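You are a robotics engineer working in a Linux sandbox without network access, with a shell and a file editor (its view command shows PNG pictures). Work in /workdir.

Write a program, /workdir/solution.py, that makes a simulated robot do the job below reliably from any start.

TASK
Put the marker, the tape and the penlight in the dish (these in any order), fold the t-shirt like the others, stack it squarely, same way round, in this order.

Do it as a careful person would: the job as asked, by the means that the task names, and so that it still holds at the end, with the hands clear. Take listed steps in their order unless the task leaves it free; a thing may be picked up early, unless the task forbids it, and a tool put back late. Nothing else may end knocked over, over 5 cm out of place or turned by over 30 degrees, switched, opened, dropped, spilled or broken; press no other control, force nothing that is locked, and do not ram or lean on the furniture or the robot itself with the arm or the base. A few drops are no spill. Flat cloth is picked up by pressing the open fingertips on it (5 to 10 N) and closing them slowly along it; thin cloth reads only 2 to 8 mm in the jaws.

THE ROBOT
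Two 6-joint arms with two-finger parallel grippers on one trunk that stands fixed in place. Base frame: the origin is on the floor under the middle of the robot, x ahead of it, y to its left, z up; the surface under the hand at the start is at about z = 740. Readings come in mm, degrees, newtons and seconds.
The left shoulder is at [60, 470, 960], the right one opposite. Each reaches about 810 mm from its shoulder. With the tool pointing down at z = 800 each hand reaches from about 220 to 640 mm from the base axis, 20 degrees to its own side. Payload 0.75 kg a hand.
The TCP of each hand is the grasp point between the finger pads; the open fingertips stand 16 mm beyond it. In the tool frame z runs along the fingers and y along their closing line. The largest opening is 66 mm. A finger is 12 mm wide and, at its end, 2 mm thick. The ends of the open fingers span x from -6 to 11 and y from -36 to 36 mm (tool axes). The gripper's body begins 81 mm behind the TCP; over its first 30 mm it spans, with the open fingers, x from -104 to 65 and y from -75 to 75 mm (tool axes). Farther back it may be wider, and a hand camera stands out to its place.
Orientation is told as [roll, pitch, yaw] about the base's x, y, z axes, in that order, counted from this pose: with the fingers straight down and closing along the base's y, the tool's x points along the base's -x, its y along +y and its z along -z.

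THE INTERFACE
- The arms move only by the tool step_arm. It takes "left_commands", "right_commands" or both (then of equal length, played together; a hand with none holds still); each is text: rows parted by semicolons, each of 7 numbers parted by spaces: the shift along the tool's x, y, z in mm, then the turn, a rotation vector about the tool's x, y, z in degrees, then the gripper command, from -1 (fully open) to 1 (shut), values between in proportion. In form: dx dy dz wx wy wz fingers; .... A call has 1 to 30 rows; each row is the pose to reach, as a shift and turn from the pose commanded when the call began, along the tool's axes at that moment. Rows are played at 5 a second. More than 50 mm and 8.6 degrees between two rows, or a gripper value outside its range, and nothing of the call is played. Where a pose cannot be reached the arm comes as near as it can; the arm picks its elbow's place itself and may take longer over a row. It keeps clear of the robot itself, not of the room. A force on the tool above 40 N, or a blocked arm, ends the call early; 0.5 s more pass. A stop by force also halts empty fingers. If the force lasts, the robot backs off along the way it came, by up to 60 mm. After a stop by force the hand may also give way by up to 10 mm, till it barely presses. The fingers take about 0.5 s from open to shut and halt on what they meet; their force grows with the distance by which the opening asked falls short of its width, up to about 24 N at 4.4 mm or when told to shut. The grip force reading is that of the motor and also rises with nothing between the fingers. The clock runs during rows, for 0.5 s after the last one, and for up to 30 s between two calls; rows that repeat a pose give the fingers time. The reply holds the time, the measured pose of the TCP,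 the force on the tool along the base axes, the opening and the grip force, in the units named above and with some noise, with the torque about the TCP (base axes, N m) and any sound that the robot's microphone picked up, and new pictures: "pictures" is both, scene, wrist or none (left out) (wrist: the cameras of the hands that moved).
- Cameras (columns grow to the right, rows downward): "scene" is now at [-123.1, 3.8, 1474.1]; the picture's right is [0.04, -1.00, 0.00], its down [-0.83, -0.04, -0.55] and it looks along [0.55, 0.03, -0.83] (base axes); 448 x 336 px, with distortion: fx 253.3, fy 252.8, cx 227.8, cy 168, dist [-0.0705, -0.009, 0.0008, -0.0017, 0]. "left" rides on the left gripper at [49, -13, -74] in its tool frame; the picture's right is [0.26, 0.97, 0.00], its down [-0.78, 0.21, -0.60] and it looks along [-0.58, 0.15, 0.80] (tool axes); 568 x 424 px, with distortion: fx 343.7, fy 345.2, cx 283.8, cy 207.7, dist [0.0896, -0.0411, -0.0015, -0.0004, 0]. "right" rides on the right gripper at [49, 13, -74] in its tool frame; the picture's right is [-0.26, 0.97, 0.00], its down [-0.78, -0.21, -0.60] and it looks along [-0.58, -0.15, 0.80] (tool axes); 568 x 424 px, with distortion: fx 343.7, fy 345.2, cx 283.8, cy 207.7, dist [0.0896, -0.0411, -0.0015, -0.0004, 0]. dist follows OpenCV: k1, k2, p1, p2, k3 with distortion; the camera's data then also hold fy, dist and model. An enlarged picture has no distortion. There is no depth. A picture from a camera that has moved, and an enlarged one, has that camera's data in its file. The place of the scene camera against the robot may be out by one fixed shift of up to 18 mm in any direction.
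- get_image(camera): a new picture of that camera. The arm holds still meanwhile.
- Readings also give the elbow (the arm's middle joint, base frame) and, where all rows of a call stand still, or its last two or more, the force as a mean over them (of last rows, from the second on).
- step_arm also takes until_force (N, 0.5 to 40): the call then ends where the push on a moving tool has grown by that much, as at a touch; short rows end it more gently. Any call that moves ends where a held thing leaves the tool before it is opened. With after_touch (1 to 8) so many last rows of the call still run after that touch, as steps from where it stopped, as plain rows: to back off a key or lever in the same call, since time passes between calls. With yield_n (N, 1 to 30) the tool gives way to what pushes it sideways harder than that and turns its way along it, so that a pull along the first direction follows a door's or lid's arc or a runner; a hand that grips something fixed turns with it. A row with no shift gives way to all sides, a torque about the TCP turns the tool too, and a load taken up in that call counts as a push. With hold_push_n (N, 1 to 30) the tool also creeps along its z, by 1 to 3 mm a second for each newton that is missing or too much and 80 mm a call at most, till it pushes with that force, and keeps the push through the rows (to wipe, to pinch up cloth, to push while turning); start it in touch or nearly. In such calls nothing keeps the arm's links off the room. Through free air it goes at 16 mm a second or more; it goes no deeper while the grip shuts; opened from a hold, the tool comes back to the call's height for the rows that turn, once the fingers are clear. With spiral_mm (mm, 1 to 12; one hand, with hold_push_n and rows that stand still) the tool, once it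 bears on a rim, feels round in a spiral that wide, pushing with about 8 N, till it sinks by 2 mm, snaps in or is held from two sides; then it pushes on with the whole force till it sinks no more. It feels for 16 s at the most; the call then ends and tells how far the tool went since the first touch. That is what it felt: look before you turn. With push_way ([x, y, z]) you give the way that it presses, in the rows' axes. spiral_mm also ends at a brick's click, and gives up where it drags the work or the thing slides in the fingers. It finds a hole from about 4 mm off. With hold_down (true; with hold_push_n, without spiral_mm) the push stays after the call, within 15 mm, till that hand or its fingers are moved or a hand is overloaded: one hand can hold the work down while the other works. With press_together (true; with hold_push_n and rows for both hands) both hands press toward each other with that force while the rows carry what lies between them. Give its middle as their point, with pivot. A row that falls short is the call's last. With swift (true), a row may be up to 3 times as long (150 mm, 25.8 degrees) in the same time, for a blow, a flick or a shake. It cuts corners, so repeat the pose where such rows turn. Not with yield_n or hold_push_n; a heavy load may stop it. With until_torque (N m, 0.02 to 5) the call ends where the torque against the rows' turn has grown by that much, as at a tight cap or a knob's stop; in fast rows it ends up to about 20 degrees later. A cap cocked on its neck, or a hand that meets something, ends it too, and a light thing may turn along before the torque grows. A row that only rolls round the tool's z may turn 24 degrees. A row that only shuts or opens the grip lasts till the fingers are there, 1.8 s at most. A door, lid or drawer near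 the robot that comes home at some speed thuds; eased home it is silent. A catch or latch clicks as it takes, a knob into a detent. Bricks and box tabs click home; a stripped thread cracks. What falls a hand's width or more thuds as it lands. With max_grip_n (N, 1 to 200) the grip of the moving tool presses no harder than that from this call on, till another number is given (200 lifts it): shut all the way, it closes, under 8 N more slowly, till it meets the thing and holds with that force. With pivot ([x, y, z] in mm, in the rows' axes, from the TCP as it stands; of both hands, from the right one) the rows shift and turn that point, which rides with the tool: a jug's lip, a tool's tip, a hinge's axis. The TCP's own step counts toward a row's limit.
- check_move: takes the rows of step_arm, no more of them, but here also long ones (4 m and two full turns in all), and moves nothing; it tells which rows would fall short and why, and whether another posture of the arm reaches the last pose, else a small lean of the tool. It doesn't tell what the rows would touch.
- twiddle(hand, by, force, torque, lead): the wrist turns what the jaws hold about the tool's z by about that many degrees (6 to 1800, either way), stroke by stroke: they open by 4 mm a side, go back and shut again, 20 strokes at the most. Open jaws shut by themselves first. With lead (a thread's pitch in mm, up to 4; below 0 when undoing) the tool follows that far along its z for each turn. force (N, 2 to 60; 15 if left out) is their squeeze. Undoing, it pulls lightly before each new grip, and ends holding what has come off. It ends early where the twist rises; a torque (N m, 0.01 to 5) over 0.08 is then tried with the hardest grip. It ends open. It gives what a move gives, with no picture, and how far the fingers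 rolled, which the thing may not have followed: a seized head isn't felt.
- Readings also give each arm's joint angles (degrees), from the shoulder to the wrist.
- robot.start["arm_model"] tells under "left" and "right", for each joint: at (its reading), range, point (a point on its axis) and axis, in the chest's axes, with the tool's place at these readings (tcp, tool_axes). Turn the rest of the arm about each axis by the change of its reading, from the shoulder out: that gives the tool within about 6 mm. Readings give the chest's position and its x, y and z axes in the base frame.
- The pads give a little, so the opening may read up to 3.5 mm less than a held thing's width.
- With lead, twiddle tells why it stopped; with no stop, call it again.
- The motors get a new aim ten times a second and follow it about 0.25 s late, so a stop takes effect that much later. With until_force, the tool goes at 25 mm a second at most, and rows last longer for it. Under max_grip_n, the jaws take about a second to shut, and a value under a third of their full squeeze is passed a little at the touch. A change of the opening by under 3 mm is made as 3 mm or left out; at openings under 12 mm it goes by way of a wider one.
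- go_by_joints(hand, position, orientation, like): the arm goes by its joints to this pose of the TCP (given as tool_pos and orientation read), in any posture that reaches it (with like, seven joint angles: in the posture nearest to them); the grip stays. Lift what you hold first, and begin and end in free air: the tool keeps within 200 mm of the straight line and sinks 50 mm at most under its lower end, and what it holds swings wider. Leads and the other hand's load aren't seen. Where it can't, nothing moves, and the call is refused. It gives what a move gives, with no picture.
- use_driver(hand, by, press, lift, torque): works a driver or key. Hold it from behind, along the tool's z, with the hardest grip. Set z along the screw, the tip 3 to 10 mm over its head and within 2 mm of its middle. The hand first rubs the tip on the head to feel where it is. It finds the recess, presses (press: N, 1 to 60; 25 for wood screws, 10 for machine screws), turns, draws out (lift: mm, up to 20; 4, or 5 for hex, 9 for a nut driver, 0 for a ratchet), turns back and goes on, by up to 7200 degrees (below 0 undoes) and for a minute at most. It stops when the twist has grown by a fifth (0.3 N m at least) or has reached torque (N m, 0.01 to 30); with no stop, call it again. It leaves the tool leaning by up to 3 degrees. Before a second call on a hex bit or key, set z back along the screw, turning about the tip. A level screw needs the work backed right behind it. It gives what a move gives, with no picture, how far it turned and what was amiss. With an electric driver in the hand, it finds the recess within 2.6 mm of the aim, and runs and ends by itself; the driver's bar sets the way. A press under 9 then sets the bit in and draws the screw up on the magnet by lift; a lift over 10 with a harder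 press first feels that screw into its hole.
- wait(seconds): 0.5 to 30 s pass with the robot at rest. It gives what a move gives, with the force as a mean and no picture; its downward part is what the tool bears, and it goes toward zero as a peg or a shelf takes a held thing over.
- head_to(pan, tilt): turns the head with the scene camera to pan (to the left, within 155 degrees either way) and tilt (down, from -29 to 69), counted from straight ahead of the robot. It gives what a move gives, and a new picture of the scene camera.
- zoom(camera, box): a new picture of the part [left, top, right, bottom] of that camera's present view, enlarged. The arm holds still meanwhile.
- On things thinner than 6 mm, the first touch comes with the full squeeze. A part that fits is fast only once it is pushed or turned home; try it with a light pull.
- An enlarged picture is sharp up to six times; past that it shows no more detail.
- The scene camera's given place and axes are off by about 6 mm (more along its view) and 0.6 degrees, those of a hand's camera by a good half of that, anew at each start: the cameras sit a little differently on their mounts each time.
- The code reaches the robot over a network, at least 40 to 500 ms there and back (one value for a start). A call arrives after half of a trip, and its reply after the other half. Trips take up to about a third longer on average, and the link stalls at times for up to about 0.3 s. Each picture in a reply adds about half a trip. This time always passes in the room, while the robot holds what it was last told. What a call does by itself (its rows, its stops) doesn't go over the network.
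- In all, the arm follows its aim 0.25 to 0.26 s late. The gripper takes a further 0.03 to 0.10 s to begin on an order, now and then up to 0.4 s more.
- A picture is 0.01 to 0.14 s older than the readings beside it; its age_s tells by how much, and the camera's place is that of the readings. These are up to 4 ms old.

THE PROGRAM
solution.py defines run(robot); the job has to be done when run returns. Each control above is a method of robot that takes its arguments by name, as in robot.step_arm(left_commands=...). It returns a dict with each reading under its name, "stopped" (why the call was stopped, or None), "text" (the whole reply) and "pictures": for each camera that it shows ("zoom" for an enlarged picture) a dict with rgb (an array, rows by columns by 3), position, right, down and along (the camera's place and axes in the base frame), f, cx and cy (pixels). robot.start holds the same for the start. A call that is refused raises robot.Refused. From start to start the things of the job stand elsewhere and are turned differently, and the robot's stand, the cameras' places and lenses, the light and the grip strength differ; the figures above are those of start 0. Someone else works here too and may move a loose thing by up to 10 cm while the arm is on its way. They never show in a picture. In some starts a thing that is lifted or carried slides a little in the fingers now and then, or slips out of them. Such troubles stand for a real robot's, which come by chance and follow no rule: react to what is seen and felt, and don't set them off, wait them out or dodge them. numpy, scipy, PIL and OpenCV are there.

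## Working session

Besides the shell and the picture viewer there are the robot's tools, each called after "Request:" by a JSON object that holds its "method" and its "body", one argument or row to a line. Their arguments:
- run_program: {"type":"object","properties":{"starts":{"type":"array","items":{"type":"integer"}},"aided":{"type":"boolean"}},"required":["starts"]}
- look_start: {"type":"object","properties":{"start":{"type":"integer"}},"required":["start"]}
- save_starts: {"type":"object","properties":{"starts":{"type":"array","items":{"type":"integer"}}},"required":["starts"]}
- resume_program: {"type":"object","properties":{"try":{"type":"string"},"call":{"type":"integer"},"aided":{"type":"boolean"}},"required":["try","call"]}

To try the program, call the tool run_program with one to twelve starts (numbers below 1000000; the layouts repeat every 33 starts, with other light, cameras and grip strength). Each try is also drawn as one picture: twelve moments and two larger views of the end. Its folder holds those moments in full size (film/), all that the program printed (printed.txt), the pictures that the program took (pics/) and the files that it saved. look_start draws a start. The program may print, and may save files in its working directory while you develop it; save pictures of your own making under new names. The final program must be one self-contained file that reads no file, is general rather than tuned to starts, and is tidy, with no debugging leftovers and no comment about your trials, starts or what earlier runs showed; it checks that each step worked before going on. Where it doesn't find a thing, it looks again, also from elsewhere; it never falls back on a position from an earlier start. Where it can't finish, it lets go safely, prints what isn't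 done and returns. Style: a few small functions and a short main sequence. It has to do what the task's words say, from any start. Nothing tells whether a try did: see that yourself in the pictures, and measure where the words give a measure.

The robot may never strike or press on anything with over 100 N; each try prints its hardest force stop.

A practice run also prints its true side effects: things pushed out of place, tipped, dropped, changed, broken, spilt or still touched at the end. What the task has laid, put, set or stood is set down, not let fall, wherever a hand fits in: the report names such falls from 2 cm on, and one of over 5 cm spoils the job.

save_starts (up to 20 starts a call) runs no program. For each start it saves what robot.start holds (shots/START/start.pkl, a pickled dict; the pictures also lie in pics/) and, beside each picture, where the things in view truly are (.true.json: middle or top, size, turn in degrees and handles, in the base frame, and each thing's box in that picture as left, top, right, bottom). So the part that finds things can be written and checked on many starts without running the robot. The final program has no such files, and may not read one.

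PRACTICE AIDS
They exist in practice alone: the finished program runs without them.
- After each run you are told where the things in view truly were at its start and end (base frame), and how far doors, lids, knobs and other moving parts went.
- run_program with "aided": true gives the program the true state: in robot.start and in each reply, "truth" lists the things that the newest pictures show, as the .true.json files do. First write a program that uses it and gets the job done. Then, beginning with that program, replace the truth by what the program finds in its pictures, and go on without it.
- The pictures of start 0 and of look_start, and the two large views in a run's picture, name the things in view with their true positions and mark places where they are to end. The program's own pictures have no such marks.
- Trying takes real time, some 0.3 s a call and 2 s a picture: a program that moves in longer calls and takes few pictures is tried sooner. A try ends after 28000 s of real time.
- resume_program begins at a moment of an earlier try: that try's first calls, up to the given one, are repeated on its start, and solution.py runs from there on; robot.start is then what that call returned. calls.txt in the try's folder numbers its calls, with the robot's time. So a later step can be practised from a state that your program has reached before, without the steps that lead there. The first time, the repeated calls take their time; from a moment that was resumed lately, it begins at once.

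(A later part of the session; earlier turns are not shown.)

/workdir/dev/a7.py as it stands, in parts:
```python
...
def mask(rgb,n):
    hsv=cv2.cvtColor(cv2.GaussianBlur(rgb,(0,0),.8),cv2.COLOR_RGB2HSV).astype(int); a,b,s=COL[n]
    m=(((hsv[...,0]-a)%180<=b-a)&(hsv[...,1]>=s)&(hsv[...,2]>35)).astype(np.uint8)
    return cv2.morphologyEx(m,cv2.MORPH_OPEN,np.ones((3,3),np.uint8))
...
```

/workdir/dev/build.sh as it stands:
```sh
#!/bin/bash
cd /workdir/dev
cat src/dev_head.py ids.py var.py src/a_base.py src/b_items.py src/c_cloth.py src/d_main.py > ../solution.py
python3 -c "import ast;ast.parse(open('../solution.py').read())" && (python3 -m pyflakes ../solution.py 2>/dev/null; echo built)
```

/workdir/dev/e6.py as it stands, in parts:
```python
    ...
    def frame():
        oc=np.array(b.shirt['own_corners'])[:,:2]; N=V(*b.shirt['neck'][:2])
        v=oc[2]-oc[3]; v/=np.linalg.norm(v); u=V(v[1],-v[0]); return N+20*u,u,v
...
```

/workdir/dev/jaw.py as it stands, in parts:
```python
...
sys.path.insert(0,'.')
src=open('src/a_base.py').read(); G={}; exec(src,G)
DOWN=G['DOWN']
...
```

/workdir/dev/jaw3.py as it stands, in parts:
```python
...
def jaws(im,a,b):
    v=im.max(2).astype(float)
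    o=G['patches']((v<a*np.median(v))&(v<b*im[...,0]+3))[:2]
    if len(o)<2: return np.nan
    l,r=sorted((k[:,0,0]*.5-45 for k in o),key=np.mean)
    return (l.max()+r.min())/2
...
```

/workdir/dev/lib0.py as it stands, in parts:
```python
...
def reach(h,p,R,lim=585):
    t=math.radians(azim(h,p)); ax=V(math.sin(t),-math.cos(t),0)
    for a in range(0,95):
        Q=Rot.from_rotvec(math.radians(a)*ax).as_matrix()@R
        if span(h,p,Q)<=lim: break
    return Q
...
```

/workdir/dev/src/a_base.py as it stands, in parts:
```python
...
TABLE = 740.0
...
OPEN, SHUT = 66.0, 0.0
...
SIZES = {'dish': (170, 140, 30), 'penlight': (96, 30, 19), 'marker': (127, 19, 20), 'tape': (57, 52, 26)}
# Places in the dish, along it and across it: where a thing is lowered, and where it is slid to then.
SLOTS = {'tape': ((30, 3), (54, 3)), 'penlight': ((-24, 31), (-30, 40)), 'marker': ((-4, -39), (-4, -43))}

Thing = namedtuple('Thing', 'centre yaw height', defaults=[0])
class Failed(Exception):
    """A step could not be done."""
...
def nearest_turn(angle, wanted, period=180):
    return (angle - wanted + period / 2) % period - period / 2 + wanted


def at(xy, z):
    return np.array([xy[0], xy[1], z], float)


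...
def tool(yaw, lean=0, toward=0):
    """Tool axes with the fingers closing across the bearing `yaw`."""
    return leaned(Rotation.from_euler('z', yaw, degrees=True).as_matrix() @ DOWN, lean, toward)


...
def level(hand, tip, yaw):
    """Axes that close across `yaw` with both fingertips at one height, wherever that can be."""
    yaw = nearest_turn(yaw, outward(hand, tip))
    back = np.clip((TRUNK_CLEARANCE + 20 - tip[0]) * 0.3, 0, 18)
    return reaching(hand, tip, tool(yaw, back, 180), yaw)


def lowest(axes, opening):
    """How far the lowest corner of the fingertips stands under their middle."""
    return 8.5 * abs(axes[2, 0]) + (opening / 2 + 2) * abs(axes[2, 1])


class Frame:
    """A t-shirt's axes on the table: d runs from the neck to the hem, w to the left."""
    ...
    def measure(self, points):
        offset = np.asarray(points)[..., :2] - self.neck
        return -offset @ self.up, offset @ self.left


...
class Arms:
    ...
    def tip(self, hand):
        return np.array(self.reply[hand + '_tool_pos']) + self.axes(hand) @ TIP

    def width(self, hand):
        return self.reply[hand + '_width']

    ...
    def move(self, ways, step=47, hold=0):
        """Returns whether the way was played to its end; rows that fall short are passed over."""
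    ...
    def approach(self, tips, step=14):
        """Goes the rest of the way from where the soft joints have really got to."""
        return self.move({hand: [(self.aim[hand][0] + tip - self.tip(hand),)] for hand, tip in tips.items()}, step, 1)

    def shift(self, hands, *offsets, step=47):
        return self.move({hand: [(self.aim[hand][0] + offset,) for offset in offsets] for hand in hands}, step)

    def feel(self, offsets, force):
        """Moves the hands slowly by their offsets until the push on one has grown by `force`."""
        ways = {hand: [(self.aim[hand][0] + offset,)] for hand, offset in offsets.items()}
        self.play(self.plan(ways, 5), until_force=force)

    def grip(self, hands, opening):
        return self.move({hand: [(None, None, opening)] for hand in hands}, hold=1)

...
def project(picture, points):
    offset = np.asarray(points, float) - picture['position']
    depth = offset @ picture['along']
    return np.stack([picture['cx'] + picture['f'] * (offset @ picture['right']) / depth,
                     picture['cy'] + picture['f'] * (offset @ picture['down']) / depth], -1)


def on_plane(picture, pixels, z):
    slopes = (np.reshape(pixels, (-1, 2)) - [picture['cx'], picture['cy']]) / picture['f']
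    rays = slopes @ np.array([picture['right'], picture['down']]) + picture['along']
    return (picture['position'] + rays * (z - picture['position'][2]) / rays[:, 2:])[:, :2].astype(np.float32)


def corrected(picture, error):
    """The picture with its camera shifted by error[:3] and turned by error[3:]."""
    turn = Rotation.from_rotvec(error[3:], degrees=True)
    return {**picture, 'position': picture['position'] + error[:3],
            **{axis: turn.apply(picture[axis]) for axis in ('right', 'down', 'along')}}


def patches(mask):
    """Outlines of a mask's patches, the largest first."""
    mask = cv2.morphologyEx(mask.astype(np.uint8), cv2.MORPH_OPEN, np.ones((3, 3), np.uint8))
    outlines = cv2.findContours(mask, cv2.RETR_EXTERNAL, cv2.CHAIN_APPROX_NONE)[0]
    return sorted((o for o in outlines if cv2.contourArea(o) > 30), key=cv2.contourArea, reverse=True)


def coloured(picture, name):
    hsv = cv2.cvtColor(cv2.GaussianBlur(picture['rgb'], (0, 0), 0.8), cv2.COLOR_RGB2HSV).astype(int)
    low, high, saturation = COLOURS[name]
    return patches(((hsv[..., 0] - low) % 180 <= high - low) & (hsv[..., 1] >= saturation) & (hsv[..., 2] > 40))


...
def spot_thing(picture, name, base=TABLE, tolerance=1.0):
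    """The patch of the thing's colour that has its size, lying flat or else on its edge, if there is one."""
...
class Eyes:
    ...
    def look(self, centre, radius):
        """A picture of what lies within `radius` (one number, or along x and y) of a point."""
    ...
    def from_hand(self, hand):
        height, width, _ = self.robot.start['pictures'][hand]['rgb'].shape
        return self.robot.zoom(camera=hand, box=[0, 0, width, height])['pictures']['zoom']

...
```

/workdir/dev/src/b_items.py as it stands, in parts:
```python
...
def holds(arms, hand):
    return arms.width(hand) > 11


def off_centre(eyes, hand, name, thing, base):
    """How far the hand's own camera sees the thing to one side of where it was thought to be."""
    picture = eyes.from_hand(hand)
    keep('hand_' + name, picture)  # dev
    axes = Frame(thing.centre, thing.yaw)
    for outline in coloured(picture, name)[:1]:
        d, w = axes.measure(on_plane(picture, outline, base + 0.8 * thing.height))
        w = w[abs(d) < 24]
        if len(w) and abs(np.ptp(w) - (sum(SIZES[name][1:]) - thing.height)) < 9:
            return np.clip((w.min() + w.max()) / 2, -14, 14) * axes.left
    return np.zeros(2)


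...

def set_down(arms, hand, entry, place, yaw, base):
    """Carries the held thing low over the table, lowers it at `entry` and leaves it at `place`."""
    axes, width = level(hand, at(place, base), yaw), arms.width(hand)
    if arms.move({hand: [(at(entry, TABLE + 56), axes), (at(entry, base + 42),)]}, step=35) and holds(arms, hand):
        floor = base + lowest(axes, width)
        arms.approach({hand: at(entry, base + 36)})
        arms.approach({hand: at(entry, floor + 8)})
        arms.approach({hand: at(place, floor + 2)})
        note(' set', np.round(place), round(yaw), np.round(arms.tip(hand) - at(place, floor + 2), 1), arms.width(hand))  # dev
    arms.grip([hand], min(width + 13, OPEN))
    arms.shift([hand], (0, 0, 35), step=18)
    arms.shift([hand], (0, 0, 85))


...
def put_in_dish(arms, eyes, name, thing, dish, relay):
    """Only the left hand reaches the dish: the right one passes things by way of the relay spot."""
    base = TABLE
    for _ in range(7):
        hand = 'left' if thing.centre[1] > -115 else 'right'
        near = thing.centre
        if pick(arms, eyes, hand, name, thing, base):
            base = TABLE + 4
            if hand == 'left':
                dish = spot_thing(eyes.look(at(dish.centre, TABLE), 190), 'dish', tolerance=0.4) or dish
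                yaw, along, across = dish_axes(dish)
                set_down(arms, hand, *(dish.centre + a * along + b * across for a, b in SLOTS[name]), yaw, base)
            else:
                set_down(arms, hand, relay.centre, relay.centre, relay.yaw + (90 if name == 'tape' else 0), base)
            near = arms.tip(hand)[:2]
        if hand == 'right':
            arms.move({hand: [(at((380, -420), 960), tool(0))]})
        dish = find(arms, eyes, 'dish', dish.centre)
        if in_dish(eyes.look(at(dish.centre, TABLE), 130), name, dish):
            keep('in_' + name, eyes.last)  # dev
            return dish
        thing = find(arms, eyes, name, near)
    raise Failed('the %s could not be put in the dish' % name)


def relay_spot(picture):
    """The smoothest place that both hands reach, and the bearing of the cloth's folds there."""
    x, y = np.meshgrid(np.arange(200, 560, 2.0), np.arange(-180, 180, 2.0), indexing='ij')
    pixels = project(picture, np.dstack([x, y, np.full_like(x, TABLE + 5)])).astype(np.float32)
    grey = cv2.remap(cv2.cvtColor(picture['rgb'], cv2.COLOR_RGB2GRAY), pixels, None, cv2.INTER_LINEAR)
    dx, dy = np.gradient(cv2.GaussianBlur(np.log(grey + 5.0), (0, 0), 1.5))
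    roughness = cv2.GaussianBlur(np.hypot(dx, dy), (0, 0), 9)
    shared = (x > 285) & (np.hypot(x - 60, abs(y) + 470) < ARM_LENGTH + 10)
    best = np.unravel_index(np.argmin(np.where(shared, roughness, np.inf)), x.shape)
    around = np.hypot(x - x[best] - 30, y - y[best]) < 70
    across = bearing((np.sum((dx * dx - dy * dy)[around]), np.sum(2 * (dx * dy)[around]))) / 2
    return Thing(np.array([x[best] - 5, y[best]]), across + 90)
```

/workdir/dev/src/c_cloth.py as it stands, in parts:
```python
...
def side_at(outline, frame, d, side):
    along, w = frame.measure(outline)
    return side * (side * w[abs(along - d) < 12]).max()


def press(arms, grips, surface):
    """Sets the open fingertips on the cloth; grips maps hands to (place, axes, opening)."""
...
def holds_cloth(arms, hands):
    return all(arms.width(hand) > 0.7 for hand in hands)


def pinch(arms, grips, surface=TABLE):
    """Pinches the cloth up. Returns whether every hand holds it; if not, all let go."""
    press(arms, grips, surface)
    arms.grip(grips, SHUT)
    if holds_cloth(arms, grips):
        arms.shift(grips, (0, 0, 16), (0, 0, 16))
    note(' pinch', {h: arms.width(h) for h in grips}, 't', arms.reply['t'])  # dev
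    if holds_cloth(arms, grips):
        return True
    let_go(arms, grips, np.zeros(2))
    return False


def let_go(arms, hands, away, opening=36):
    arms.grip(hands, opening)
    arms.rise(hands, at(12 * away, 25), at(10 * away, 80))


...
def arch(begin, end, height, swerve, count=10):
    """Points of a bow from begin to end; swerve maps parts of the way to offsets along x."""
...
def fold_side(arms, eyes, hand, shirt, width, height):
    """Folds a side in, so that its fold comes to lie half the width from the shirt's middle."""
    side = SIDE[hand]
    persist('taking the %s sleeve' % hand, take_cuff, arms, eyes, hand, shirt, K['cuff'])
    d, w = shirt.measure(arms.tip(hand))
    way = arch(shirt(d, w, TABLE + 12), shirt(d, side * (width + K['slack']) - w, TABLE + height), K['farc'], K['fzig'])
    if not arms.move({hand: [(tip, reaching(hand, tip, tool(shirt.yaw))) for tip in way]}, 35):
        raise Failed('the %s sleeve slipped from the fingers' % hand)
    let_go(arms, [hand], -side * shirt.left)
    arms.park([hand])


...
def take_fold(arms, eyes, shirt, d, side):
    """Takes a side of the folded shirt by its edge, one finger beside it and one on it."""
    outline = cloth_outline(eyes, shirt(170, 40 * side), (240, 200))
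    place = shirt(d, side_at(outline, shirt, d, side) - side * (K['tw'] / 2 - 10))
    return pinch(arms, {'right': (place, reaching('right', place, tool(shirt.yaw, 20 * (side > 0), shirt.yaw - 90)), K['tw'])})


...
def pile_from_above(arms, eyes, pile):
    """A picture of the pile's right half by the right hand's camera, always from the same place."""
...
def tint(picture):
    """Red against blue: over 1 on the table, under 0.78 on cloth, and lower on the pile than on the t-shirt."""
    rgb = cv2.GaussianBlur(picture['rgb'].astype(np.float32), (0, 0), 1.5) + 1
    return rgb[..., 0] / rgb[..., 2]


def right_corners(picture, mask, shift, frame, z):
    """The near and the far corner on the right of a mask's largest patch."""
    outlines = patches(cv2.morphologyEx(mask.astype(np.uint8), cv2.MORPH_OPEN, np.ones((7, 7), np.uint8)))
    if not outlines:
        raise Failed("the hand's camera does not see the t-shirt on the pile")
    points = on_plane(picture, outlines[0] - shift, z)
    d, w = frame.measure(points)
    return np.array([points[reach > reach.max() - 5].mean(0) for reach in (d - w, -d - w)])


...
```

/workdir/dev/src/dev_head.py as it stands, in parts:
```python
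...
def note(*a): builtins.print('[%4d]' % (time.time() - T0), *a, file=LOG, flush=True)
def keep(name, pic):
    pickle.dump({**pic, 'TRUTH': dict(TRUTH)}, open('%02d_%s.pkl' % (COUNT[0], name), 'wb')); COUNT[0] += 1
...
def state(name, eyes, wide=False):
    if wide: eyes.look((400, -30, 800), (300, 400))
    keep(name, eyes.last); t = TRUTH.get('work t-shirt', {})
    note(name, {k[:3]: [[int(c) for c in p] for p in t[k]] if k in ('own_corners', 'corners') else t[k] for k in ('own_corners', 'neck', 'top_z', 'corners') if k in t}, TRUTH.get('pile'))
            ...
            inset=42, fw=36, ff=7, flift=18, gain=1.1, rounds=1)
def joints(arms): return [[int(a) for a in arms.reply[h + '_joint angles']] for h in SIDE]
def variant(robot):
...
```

View /workdir/dev/out/c.png

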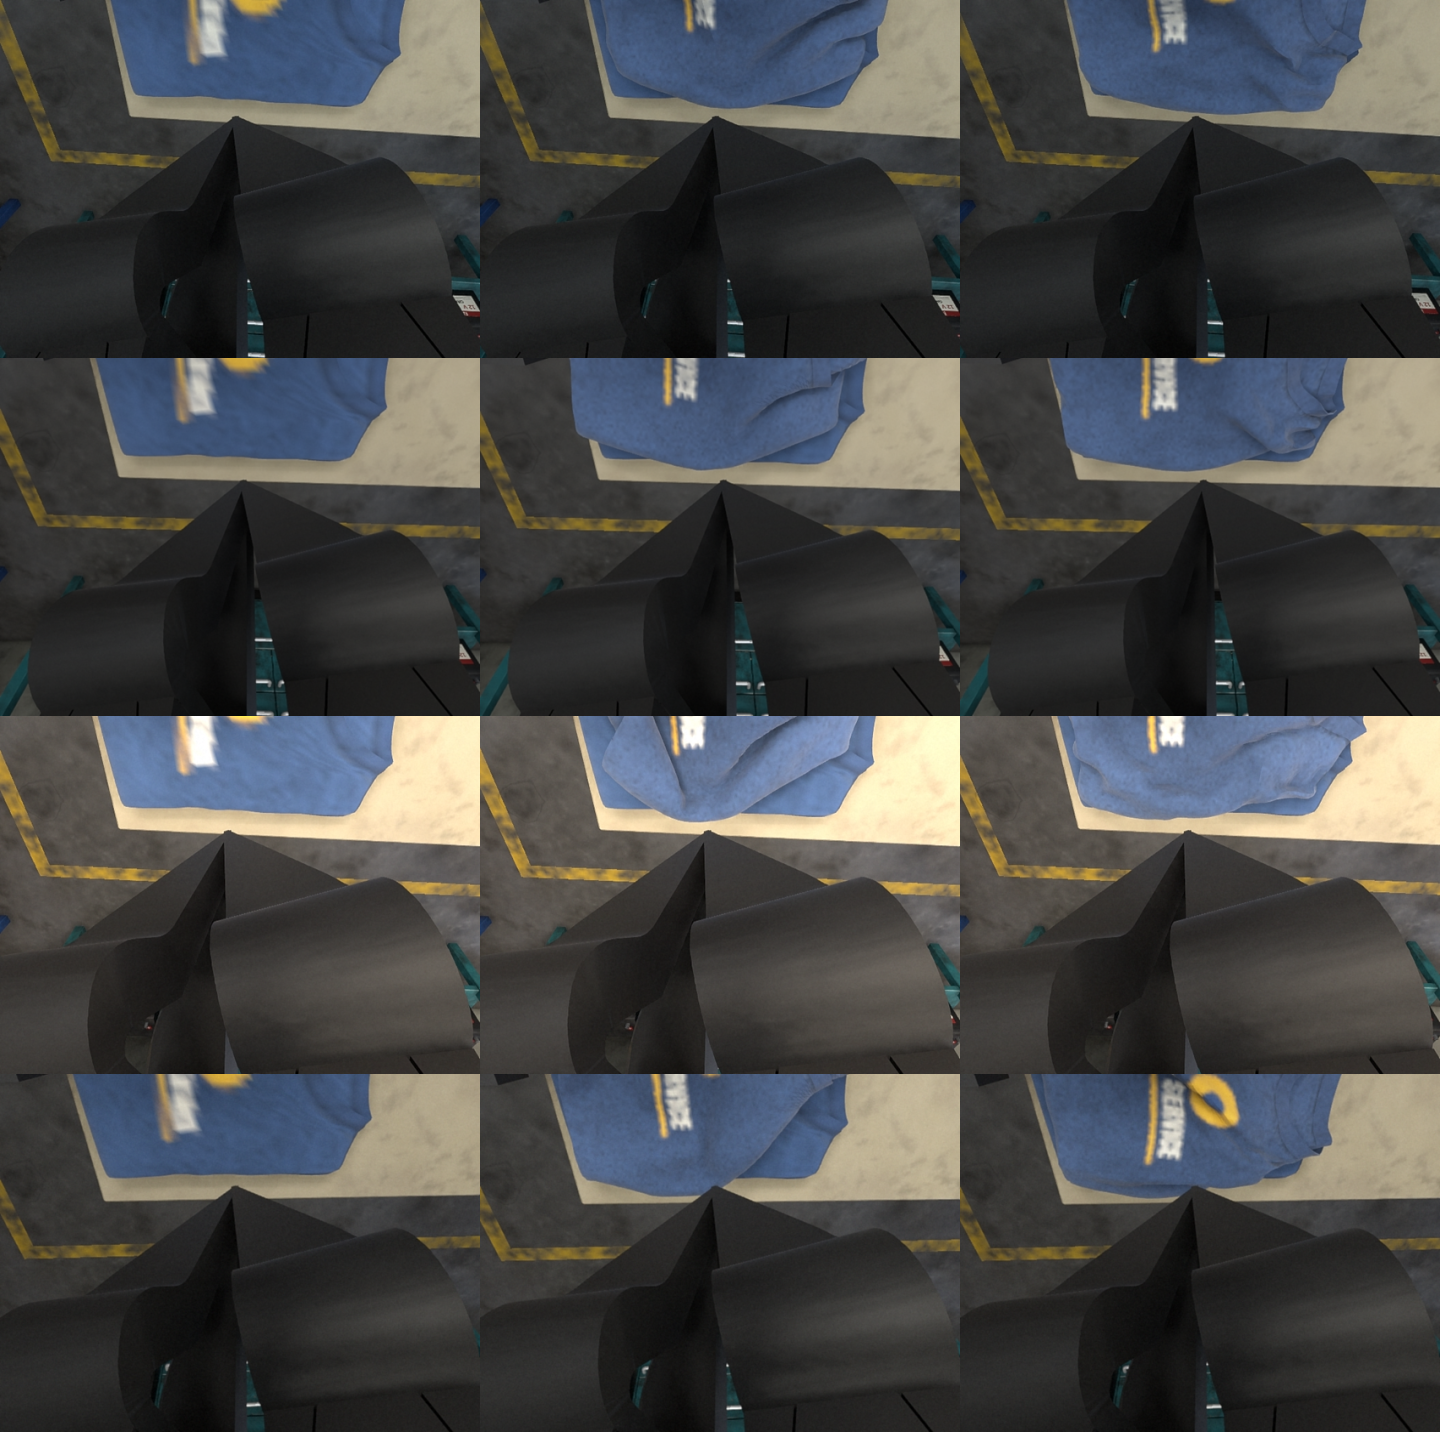

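```bash
cd /workdir/dev; cp -r src src_017; python3 - <<'E'
import re
def sub(f,a,b,n=1):
    s=open(f).read(); assert s.count(a)>=1,(f,a); open(f,'w').write(s.replace(a,b) if n==0 else s.replace(a,b,n))
A,B,C,D,H='src/a_base.py','src/b_items.py','src/c_cloth.py','src/d_main.py','src/dev_head.py'
sub(A,"""# Places in the dish, along it and across it: where a thing is lowered, and where it is slid to then.
SLOTS = {'tape': ((30, 3), (54, 3)), 'penlight': ((-24, 31), (-30, 40)), 'marker': ((-4, -39), (-4, -43))}""",
"""# Places in the dish, along it and across it: where a thing is lowered, and where it is slid to then.
SLOTS = {'penlight': ((-12, 24), (-32, 38)), 'tape': ((38, -14), (54, 6)), 'marker': ((-4, -39), (-4, -42))}""")
sub(A,"""def corrected(picture, error):""",'''def sampled(picture, points):
    """The picture's colours at a grid of points."""
    return cv2.remap(cv2.GaussianBlur(picture['rgb'], (0, 0), 1), project(picture, points).astype(np.float32), None, cv2.INTER_LINEAR)


def grid(xs, ys, z):
    x, y = np.meshgrid(xs, ys, indexing='ij')
    return np.dstack([x, y, np.full(x.shape, z)])


def corrected(picture, error):''')
s=open(B).read()
a=s.index('def off_centre'); b=s.index('def set_down')
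s=s[:a]+'''def jaw_middle(picture, tip, axes):
    """Where a hand's camera, which sits a little off its given place, sees the middle of the open jaws."""
    across = np.arange(-45, 45.1, 0.5)
    rgb = sampled(picture, tip + grid(np.arange(-8, 16, 0.5), across, 0) @ axes.T)
    value = rgb.max(2)
    fingers = patches((value < 0.6 * np.median(value)) & (value < 1.5 * rgb[..., 0] + 3))[:2]
    if len(fingers) < 2:
        return tip
    first, second = sorted((across[finger[:, 0, 0]] for finger in fingers), key=np.mean)
    return tip + np.clip((first.max() + second.min()) / 2, -6, 6) * axes[:, 1]


def off_centre(arms, eyes, hand, name, thing, base):
    """How far the hand's own camera sees the thing to one side of where it was thought to be."""
    picture = eyes.from_hand(hand)
    keep('hand_' + name, picture)  # dev
    error = jaw_middle(picture, arms.tip(hand), arms.axes(hand)) - arms.tip(hand)
    note(' jaws', np.round(error, 1))  # dev
    axes = Frame(thing.centre + error[:2], thing.yaw)
    for outline in coloured(picture, name)[:1]:
        d, w = axes.measure(on_plane(picture, outline, base + 0.8 * thing.height))
        w = w[abs(d) < 24]
        if len(w) and abs(np.ptp(w) - (sum(SIZES[name][1:]) - thing.height)) < 9:
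            return np.clip((w.min() + w.max()) / 2, -14, 14) * axes.left
    return np.zeros(2)


def cloth_moved(before, after, centre):
    """Whether the creases around a point have changed from one picture to the other."""
    span = np.arange(-130, 130, 2.0)
    views = [sampled(picture, at(centre, 0) + grid(span, span, TABLE + 5)).astype(np.float32) + 1 for picture in (before, after)]
    cloth = np.all([(rgb[..., 0] < 0.78 * rgb[..., 2]) & (rgb[..., 2] > 50) for rgb in views], 0)
    cloth = cv2.erode(cloth.astype(np.uint8), np.ones((15, 15), np.uint8)) > 0
    creases = [(cv2.GaussianBlur(shade, (0, 0), 1.5) - cv2.GaussianBlur(shade, (0, 0), 4))[cloth]
               for shade in (np.log(rgb[..., 2]) for rgb in views)]
    note(' likeness', cloth.sum(), cloth.sum() > 1000 and round(np.corrcoef(creases)[0, 1], 2))  # dev
    return cloth.sum() > 1000 and np.corrcoef(creases)[0, 1] < 0.4


def pick(arms, eyes, hand, name, thing, base):
    """Takes a thing from above, after a last look at it. Returns whether the hand holds it, and nothing else."""
    opening = min(SIZES[name][1] + 19, OPEN)
    period = 90 if name == 'tape' else 180
    thing = thing._replace(yaw=nearest_turn(thing.yaw, 100, period))
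    for _ in range(3):
        axes = level(hand, at(thing.centre, base), thing.yaw)
        arms.move({hand: [(at(thing.centre, base + 125), axes, opening), (at(thing.centre, base + 105),)]})
        before = eyes.look(at(thing.centre, base), 150)
        seen = spot_thing(before, name, base)
        note('pick', hand, name, np.round(thing.centre), round(thing.yaw), seen and (np.round(seen.centre), round(seen.yaw), seen.height), {k: TRUTH.get(name, {}).get(k) for k in ('centre', 'yaw')}); keep('pick_' + name, eyes.last)  # dev
        if not seen:
            return False
        turned = nearest_turn(seen.yaw - thing.yaw, 0, period)
        moved = np.linalg.norm(seen.centre - thing.centre)
        thing = Thing(seen.centre, thing.yaw + turned, seen.height)
        if moved < 15 and abs(turned) < 8:
            break
    hover = at(thing.centre, base + thing.height + 9 + lowest(axes, opening))
    arms.move({hand: [(hover + (0, 0, 6),)]})
    arms.approach({hand: hover})
    aside = off_centre(arms, eyes, hand, name, thing, base)
    if np.linalg.norm(aside) > 3:
        arms.approach({hand: hover + at(aside, 0)})
    goal = at(thing.centre + aside, base + 2 + lowest(axes, opening))
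    arms.approach({hand: goal})
    note(' down', np.round(aside, 1), np.round(arms.tip(hand) - goal, 1))  # dev
    if arms.tip(hand)[2] > goal[2] + 8:
        arms.shift([hand], (0, 0, 100))
        return False
    arms.grip([hand], SHUT)
    lifted = holds(arms, hand) and arms.shift([hand], (0, 0, 50), step=30) and holds(arms, hand)
    if lifted and base > TABLE and cloth_moved(before, eyes.look(at(thing.centre, base), 150), thing.centre):
        arms.approach({hand: goal})
        lifted = False
    keep('lifted_' + name, eyes.last); note(' lifted', lifted, arms.width(hand))  # dev
    if not lifted:
        arms.grip([hand], opening)
        arms.shift([hand], (0, 0, 90))
    return lifted


'''+s[b:]
open(B,'w').write(s)
sub(B,"relay.yaw + (90 if name == 'tape' else 0), base)","relay.yaw, base)")
sub(B,"""        if pick(arms, eyes, hand, name, thing, base):
            base = TABLE + 4
            if hand == 'left':""","""        if pick(arms, eyes, hand, name, thing, base):
            base = TABLE + 5
            if hand == 'left':""")
sub(B,"for a, b in SLOTS[name]), yaw, base)","for a, b in SLOTS[name]), yaw, TABLE + 4)")
sub(B,"""    x, y = np.meshgrid(np.arange(200, 560, 2.0), np.arange(-180, 180, 2.0), indexing='ij')
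    pixels = project(picture, np.dstack([x, y, np.full_like(x, TABLE + 5)])).astype(np.float32)
    grey = cv2.remap(cv2.cvtColor(picture['rgb'], cv2.COLOR_RGB2GRAY), pixels, None, cv2.INTER_LINEAR)
""","""    points = grid(np.arange(200, 560, 2.0), np.arange(-180, 180, 2.0), TABLE + 5)
    x, y = points[..., 0], points[..., 1]
    grey = cv2.cvtColor(sampled(picture, points), cv2.COLOR_RGB2GRAY)
""")
# cloth
sub(C,'''def pinch(arms, grips, surface=TABLE):
    """Pinches the cloth up. Returns whether every hand holds it; if not, all let go."""
    press(arms, grips, surface)
    arms.grip(grips, SHUT)''','''def pinch(arms, grips, surface=TABLE, slide=(0, 0)):
    """Pinches the cloth up, sliding meanwhile. Returns whether every hand holds it; if not, all let go."""
    press(arms, grips, surface)
    if np.any(slide):
        arms.move({hand: [(arms.aim[hand][0] + at(slide, 0), None, 12), (None, None, SHUT)] for hand in grips}, 9, 1)
    else:
        arms.grip(grips, SHUT)''')
sub(C,"shirt.yaw - 90)), K['tw'])})","shirt.yaw - 90)), K['tw'])},\n                 slide=-side * K['roll'][side > 0] * shirt.left)")
sub(C,"way = arch(shirt(d, w, TABLE + 12), shirt(d, side * (width + K['slack']) - w, TABLE + height)","way = arch(shirt(d, w, TABLE + 12), shirt(d + K['skew'][side > 0], side * (width + K['slack'][side > 0]) - w, TABLE + height)")
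s=open(C).read()
a=s.index('def right_corners')
s=s[:a]+'''def largest_patch(picture, mask, shift, z):
    outlines = patches(cv2.morphologyEx(mask.astype(np.uint8), cv2.MORPH_OPEN, np.ones((7, 7), np.uint8)))
    if not outlines:
        raise Failed("the hand's camera does not see the t-shirt on the pile")
    return on_plane(picture, outlines[0] - shift, z)


def right_corners(outline, frame):
    """The near and the far corner on the right."""
    d, w = frame.measure(outline)
    return np.array([outline[reach > reach.max() - 5].mean(0) for reach in (d - w, -d - w)])


def outline_on_pile(bare, covered, pile):
    """The shirt's outline and the pile's right corners, out of pictures without and with the shirt."""
    tables = [((tint(picture) > 1) & (picture['rgb'][..., 0] > 0.6 * np.percentile(picture['rgb'][..., 0], 95))).astype(np.float32)
              for picture in (bare, covered)]
    drift = np.subtract(cv2.minMaxLoc(cv2.matchTemplate(tables[1], tables[0][15:-15, 15:-15], cv2.TM_SQDIFF))[2], 15)
    before, after = tint(bare), tint(covered)
    shirt = (after < 0.78) & (after > np.median(before[before < 0.78]) + 0.03)
    seen = right_corners(largest_patch(bare, before < 0.78, 0, pile.top - 8), pile.frame)
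    corners = np.array([pile.frame(d, -pile.width / 2)[:2] for d in (pile.length + 4, 30)])
    return largest_patch(bare, shirt, drift, pile.top + 20) + (corners - seen).mean(0), seen + (corners - seen).mean(0)


def pull_corner(arms, pile, corner, way, inward):
    """Pinches the shirt a little inside a corner and carries it along the way."""
    place = corner + K['inset'] * inward / np.linalg.norm(inward)
    arms.move({'right': [(at(place, pile.top + 130), tool(pile.frame.yaw), K['fw']), (at(place, pile.top + 55),)]})
    arms.approach({'right': at(place, pile.top + 38)})
    arms.feel({'right': (0, 0, -38)}, K['ff'])
    z = arms.tip('right')[2]  # dev
    arms.move({'right': [(arms.tip('right') - (0, 0, 3),)]})
    arms.grip(['right'], SHUT)
    note(' felt', round(z - pile.top), arms.width('right'), arms.reply['right_force'])  # dev
    if holds_cloth(arms, ['right']):
        arms.shift(['right'], (0, 0, K['flift']), at(way, K['flift']), at(way * K['gain'], 12), step=12)
    let_go(arms, ['right'], way / np.linalg.norm(way), K['fw'])


def pull_edge(arms, pile, outline, corner, way, sign):
    """Takes the shirt's right edge beside a corner and carries it along the way."""
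    d = pile.frame.measure(corner)[0] - sign * K['ein']
    place = pile.frame(d, side_at(outline, pile.frame, d, -1) + K['ew'] / 2 - 8)
    if pinch(arms, {'right': (place, tool(pile.frame.yaw), K['ew'])}, pile.top + 3):
        way = way * K['egain']
        arms.shift(['right'], (0, 0, K['elift']), at(way, K['elift']), step=12)
        arms.approach({'right': at(place[:2] + way, pile.top + 14)})
        let_go(arms, ['right'], way / np.linalg.norm(way), K['ew'])


def square_corners(arms, eyes, pile, bare):
    """Pulls the two corners that trailed in the turn out to the pile's."""
    for turn in range(K['rounds'] + 1):
        outline, goals = outline_on_pile(bare, pile_from_above(arms, eyes, pile), pile)
        corners = right_corners(outline, pile.frame)
        lags = goals - corners
        arms.move({'right': [(at((330, -780), 1040), tool(0))]}); eyes.look(pile.frame(180, 0, 790), (230, 200)); state('end%d' % turn, eyes); note(' lags', np.round(lags).tolist(), 'bulge', round(-pile.width / 2 - pile.frame.measure(outline)[1].min()))  # dev
        if np.linalg.norm(lags, axis=1).max() < K['tol'] or turn == K['rounds']:
            return
        for corner, way, sign in list(zip(corners, lags, (1, -1)))[::K['order']]:
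            if np.linalg.norm(way) >= K['tol']:
                way = way * min(1, K['limit'] / np.linalg.norm(way))
                if K['edge'][sign < 0]:
                    pull_edge(arms, pile, outline, corner, way, sign)
                else:
                    pull_corner(arms, pile, corner, way, pile.frame.left + sign * pile.frame.up)
'''
open(C,'w').write(s)
s=open(H).read()
a=s.index('BASE = '); b=s.index('def joints')
s=s[:a]+'''BASE = dict(hw=195, W=44, out=8, land=118, apex=-15, run=30, lean=-35, endz=22, back=430, taut=19, ahead=10, more=2,
            cuff=225, slack=(30, 30), skew=(0, 0), farc=100, fzig={}, fh=28, fh2=0, drag_d=190, lift=35, gap=-25, tw=50, roll=(0, 0),
            turn_d=200, arc=45, zig={}, leans=(20, -25, -35), turn_step=35, pics=1, endw=22, endh=23,
            inset=59, fw=36, ff=7, flift=18, gain=1.0, rounds=2, tol=14, limit=45, order=1,
            edge=(0, 0), ein=28, ew=44, egain=1.0, elift=10)
'''+s[b:]
open(H,'w').write(s)
E
grep -n "inset" src/*.py; cat mock.py | head -60
```

```text
src/c_cloth.py:314:    place = corner + K['inset'] * inward / np.linalg.norm(inward)
src/dev_head.py:17:            inset=59, fw=36, ff=7, flift=18, gain=1.0, rounds=2, tol=14, limit=45, order=1,
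import os,sys,pickle,numpy as np
os.makedirs('/tmp/mock',exist_ok=True); os.chdir('/tmp/mock')
src=open('/workdir/solution.py').read(); G={}; exec(src,G)
from scipy.spatial.transform import Rotation as Rot
import inspect
R11='/workdir/runs/011_start0/'; D=pickle.load(open('/workdir/runs/012_start6/data.pkl','rb'))
class M:
    Refused=Exception
    def __init__(s,sid):
        s.start=pickle.load(open(f'/workdir/shots/{sid}/start.pkl','rb')); s.s=dict(s.start,stopped=None,text=''); s.n=0
    def get_image(s,camera): return {'pictures':{camera:D['scene']}}
    def head_to(s,**k): return {'pictures':{'scene':D['scene']}}
    def step_arm(s,until_force=None,**k):
        s.s=dict(s.s); s.n+=1
        for key,t in k.items():
            h=key[:-9]; rows=np.array([[float(x) for x in r.split()] for r in t.split(';')]); assert len(rows)<=30
            a=np.vstack([np.zeros(7),rows]); assert np.linalg.norm(np.diff(a[:,:3],axis=0),axis=1).max()<=50,rows
            r=Rot.from_rotvec(a[:,3:6],degrees=True); assert np.degrees((r[:-1].inv()*r[1:]).magnitude()).max()<8.6
            R=Rot.from_euler('xyz',s.s[h+'_orientation'],degrees=True).as_matrix()@G['DOWN']
            p=np.array(s.s[h+'_tool_pos'])+R@rows[-1,:3]
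            if until_force and len(k)==1: p[2]=793
            s.s[h+'_tool_pos']=p.tolist(); s.s[h+'_orientation']=Rot.from_matrix(R@r[-1].as_matrix()@G['DOWN']).as_euler('xyz',degrees=True).tolist(); s.s[h+'_width']=max(3,(1-rows[-1,6])*33)
            s.s['t']+=len(rows)/5/len(k)+.3
        return s.s
    def zoom(s,camera,box):
        if camera!='scene':
            import glob; st=[f.function for f in inspect.stack()]
            return {'pictures':{'zoom':pickle.load(open(glob.glob('/workdir/runs/016_start9/*_w%s01.pkl'%('end' if 'square_corners' in st else 'dragged'))[0],'rb'))}}
        st=[f.function for f in inspect.stack()]; assert box[2]>box[0] and box[3]>box[1],box
        for f,p in (('survey_pile',D['R']),('free_hem',D['M']),('take_hem',D['M']),('fold_hem','02_up2'),('fold_side','04_half'),('draw_to_pile','05_flap'),('draw_packet','05_flap'),('turn_onto_pile','07_dragged'),('pile_state','08_end'),('square_corners','08_end')):
            if f in st: return {'pictures':{'zoom':pickle.load(open(R11+p+'.pkl','rb')) if isinstance(p,str) else p}}
        return {'pictures':{'zoom':pickle.load(open(R11+'04_half.pkl','rb')) if 'spread_shirt' in st else D['M']}}
G['Eyes'].calibrate=lambda *a:None
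if os.environ.get('ITEMS'):
    m=M(0); a,e=G['Arms'](m),G['Eyes'](m); G['K'].update(G['BASE']); t=G['spot_thing'](D['M'],'marker'); G['spot_thing']=lambda *a,**k:t; G['holds']=lambda *a:True; G['find']=lambda *a:t
    try: G['put_in_dish'](a,e,'marker',t,t,G['relay_spot'](D['M']))
    except G['Failed'] as f: print(f)
G['find']=lambda a,e,n,near=None:G['Thing'](np.array([300.,400]),0); G['slide_dish']=lambda a,e,d,y:d; G['put_in_dish']=lambda a,e,n,t,d,r:d; G['pick']=lambda *a:False
G['TRUTH']['work t-shirt']={'corners':[[526, -438, 793], [191, -448, 797], [193, -677, 777], [507, -723, 799]]}
for sid in map(int,sys.argv[1:]):
    m=M(sid); G['run'](m); print(sid,m.n,m.s['t'])
```

```bash
cd /workdir/dev; cat > var.py <<'E'
VAR={0:dict(), 1:dict(roll=(15,15)), 5:dict(edge=(0,1)), 8:dict(edge=(1,1),zig={.25:35,.65:0}),
 2:dict(turn_d=185,zig={.25:50,.65:0},edge=(0,1),roll=(15,15)), 7:dict(turn_d=215,arc=35,leans=(20,-35,-45),edge=(0,1)),
 9:dict(skew=(0,25),slack=(30,50),roll=(15,15),edge=(0,1)), 10:dict(order=-1,fw=24,inset=45), 11:dict(arc=25,edge=(1,1),order=-1),
 3:dict(turn_step=20,roll=(0,25),edge=(0,1),elift=25), 12:dict(turn_d=185,arc=35,roll=(25,25),slack=(45,45)), 20:dict(pics=0,edge=(1,1),elift=25,endw=30)}
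E
./build.sh; ITEMS=1 python3 mock.py 2 3 8 9; tail -12 /tmp/mock/log.txt | cut -c1-200
```

```text
built
2 125 189.2999999999999
3 125 192.09999999999994
8 131 191.29999999999987
9 125 189.69999999999987
[   1]  press {'right': ([-0.0, 0.0, 0.0], 0.1)}
[   1]  press {'right': ([-0.0, 0.0, 0.0], 0.1)}
[   1]  pinch {'right': 3} t 154.99999999999997
[   1] end1 {'cor': [[526, -438, 793], [191, -448, 797], [193, -677, 777], [507, -723, 799]]} None
[   1]  lags [[-53.0, -51.0], [5.0, -21.0]] bulge 13
[   1]  felt 0 3 [0.6, 0.2, 0.1]
[   1]  press {'right': ([-0.0, 0.0, 0.0], 0.1)}
[   1]  press {'right': ([-0.0, 0.0, 0.0], 0.1)}
[   1]  pinch {'right': 3} t 179.6999999999999
[   1] end2 {'cor': [[526, -438, 793], [191, -448, 797], [193, -677, 777], [507, -723, 799]]} None
[   1]  lags [[-53.0, -51.0], [5.0, -21.0]] bulge 13
[   1] done 189.69999999999987
```

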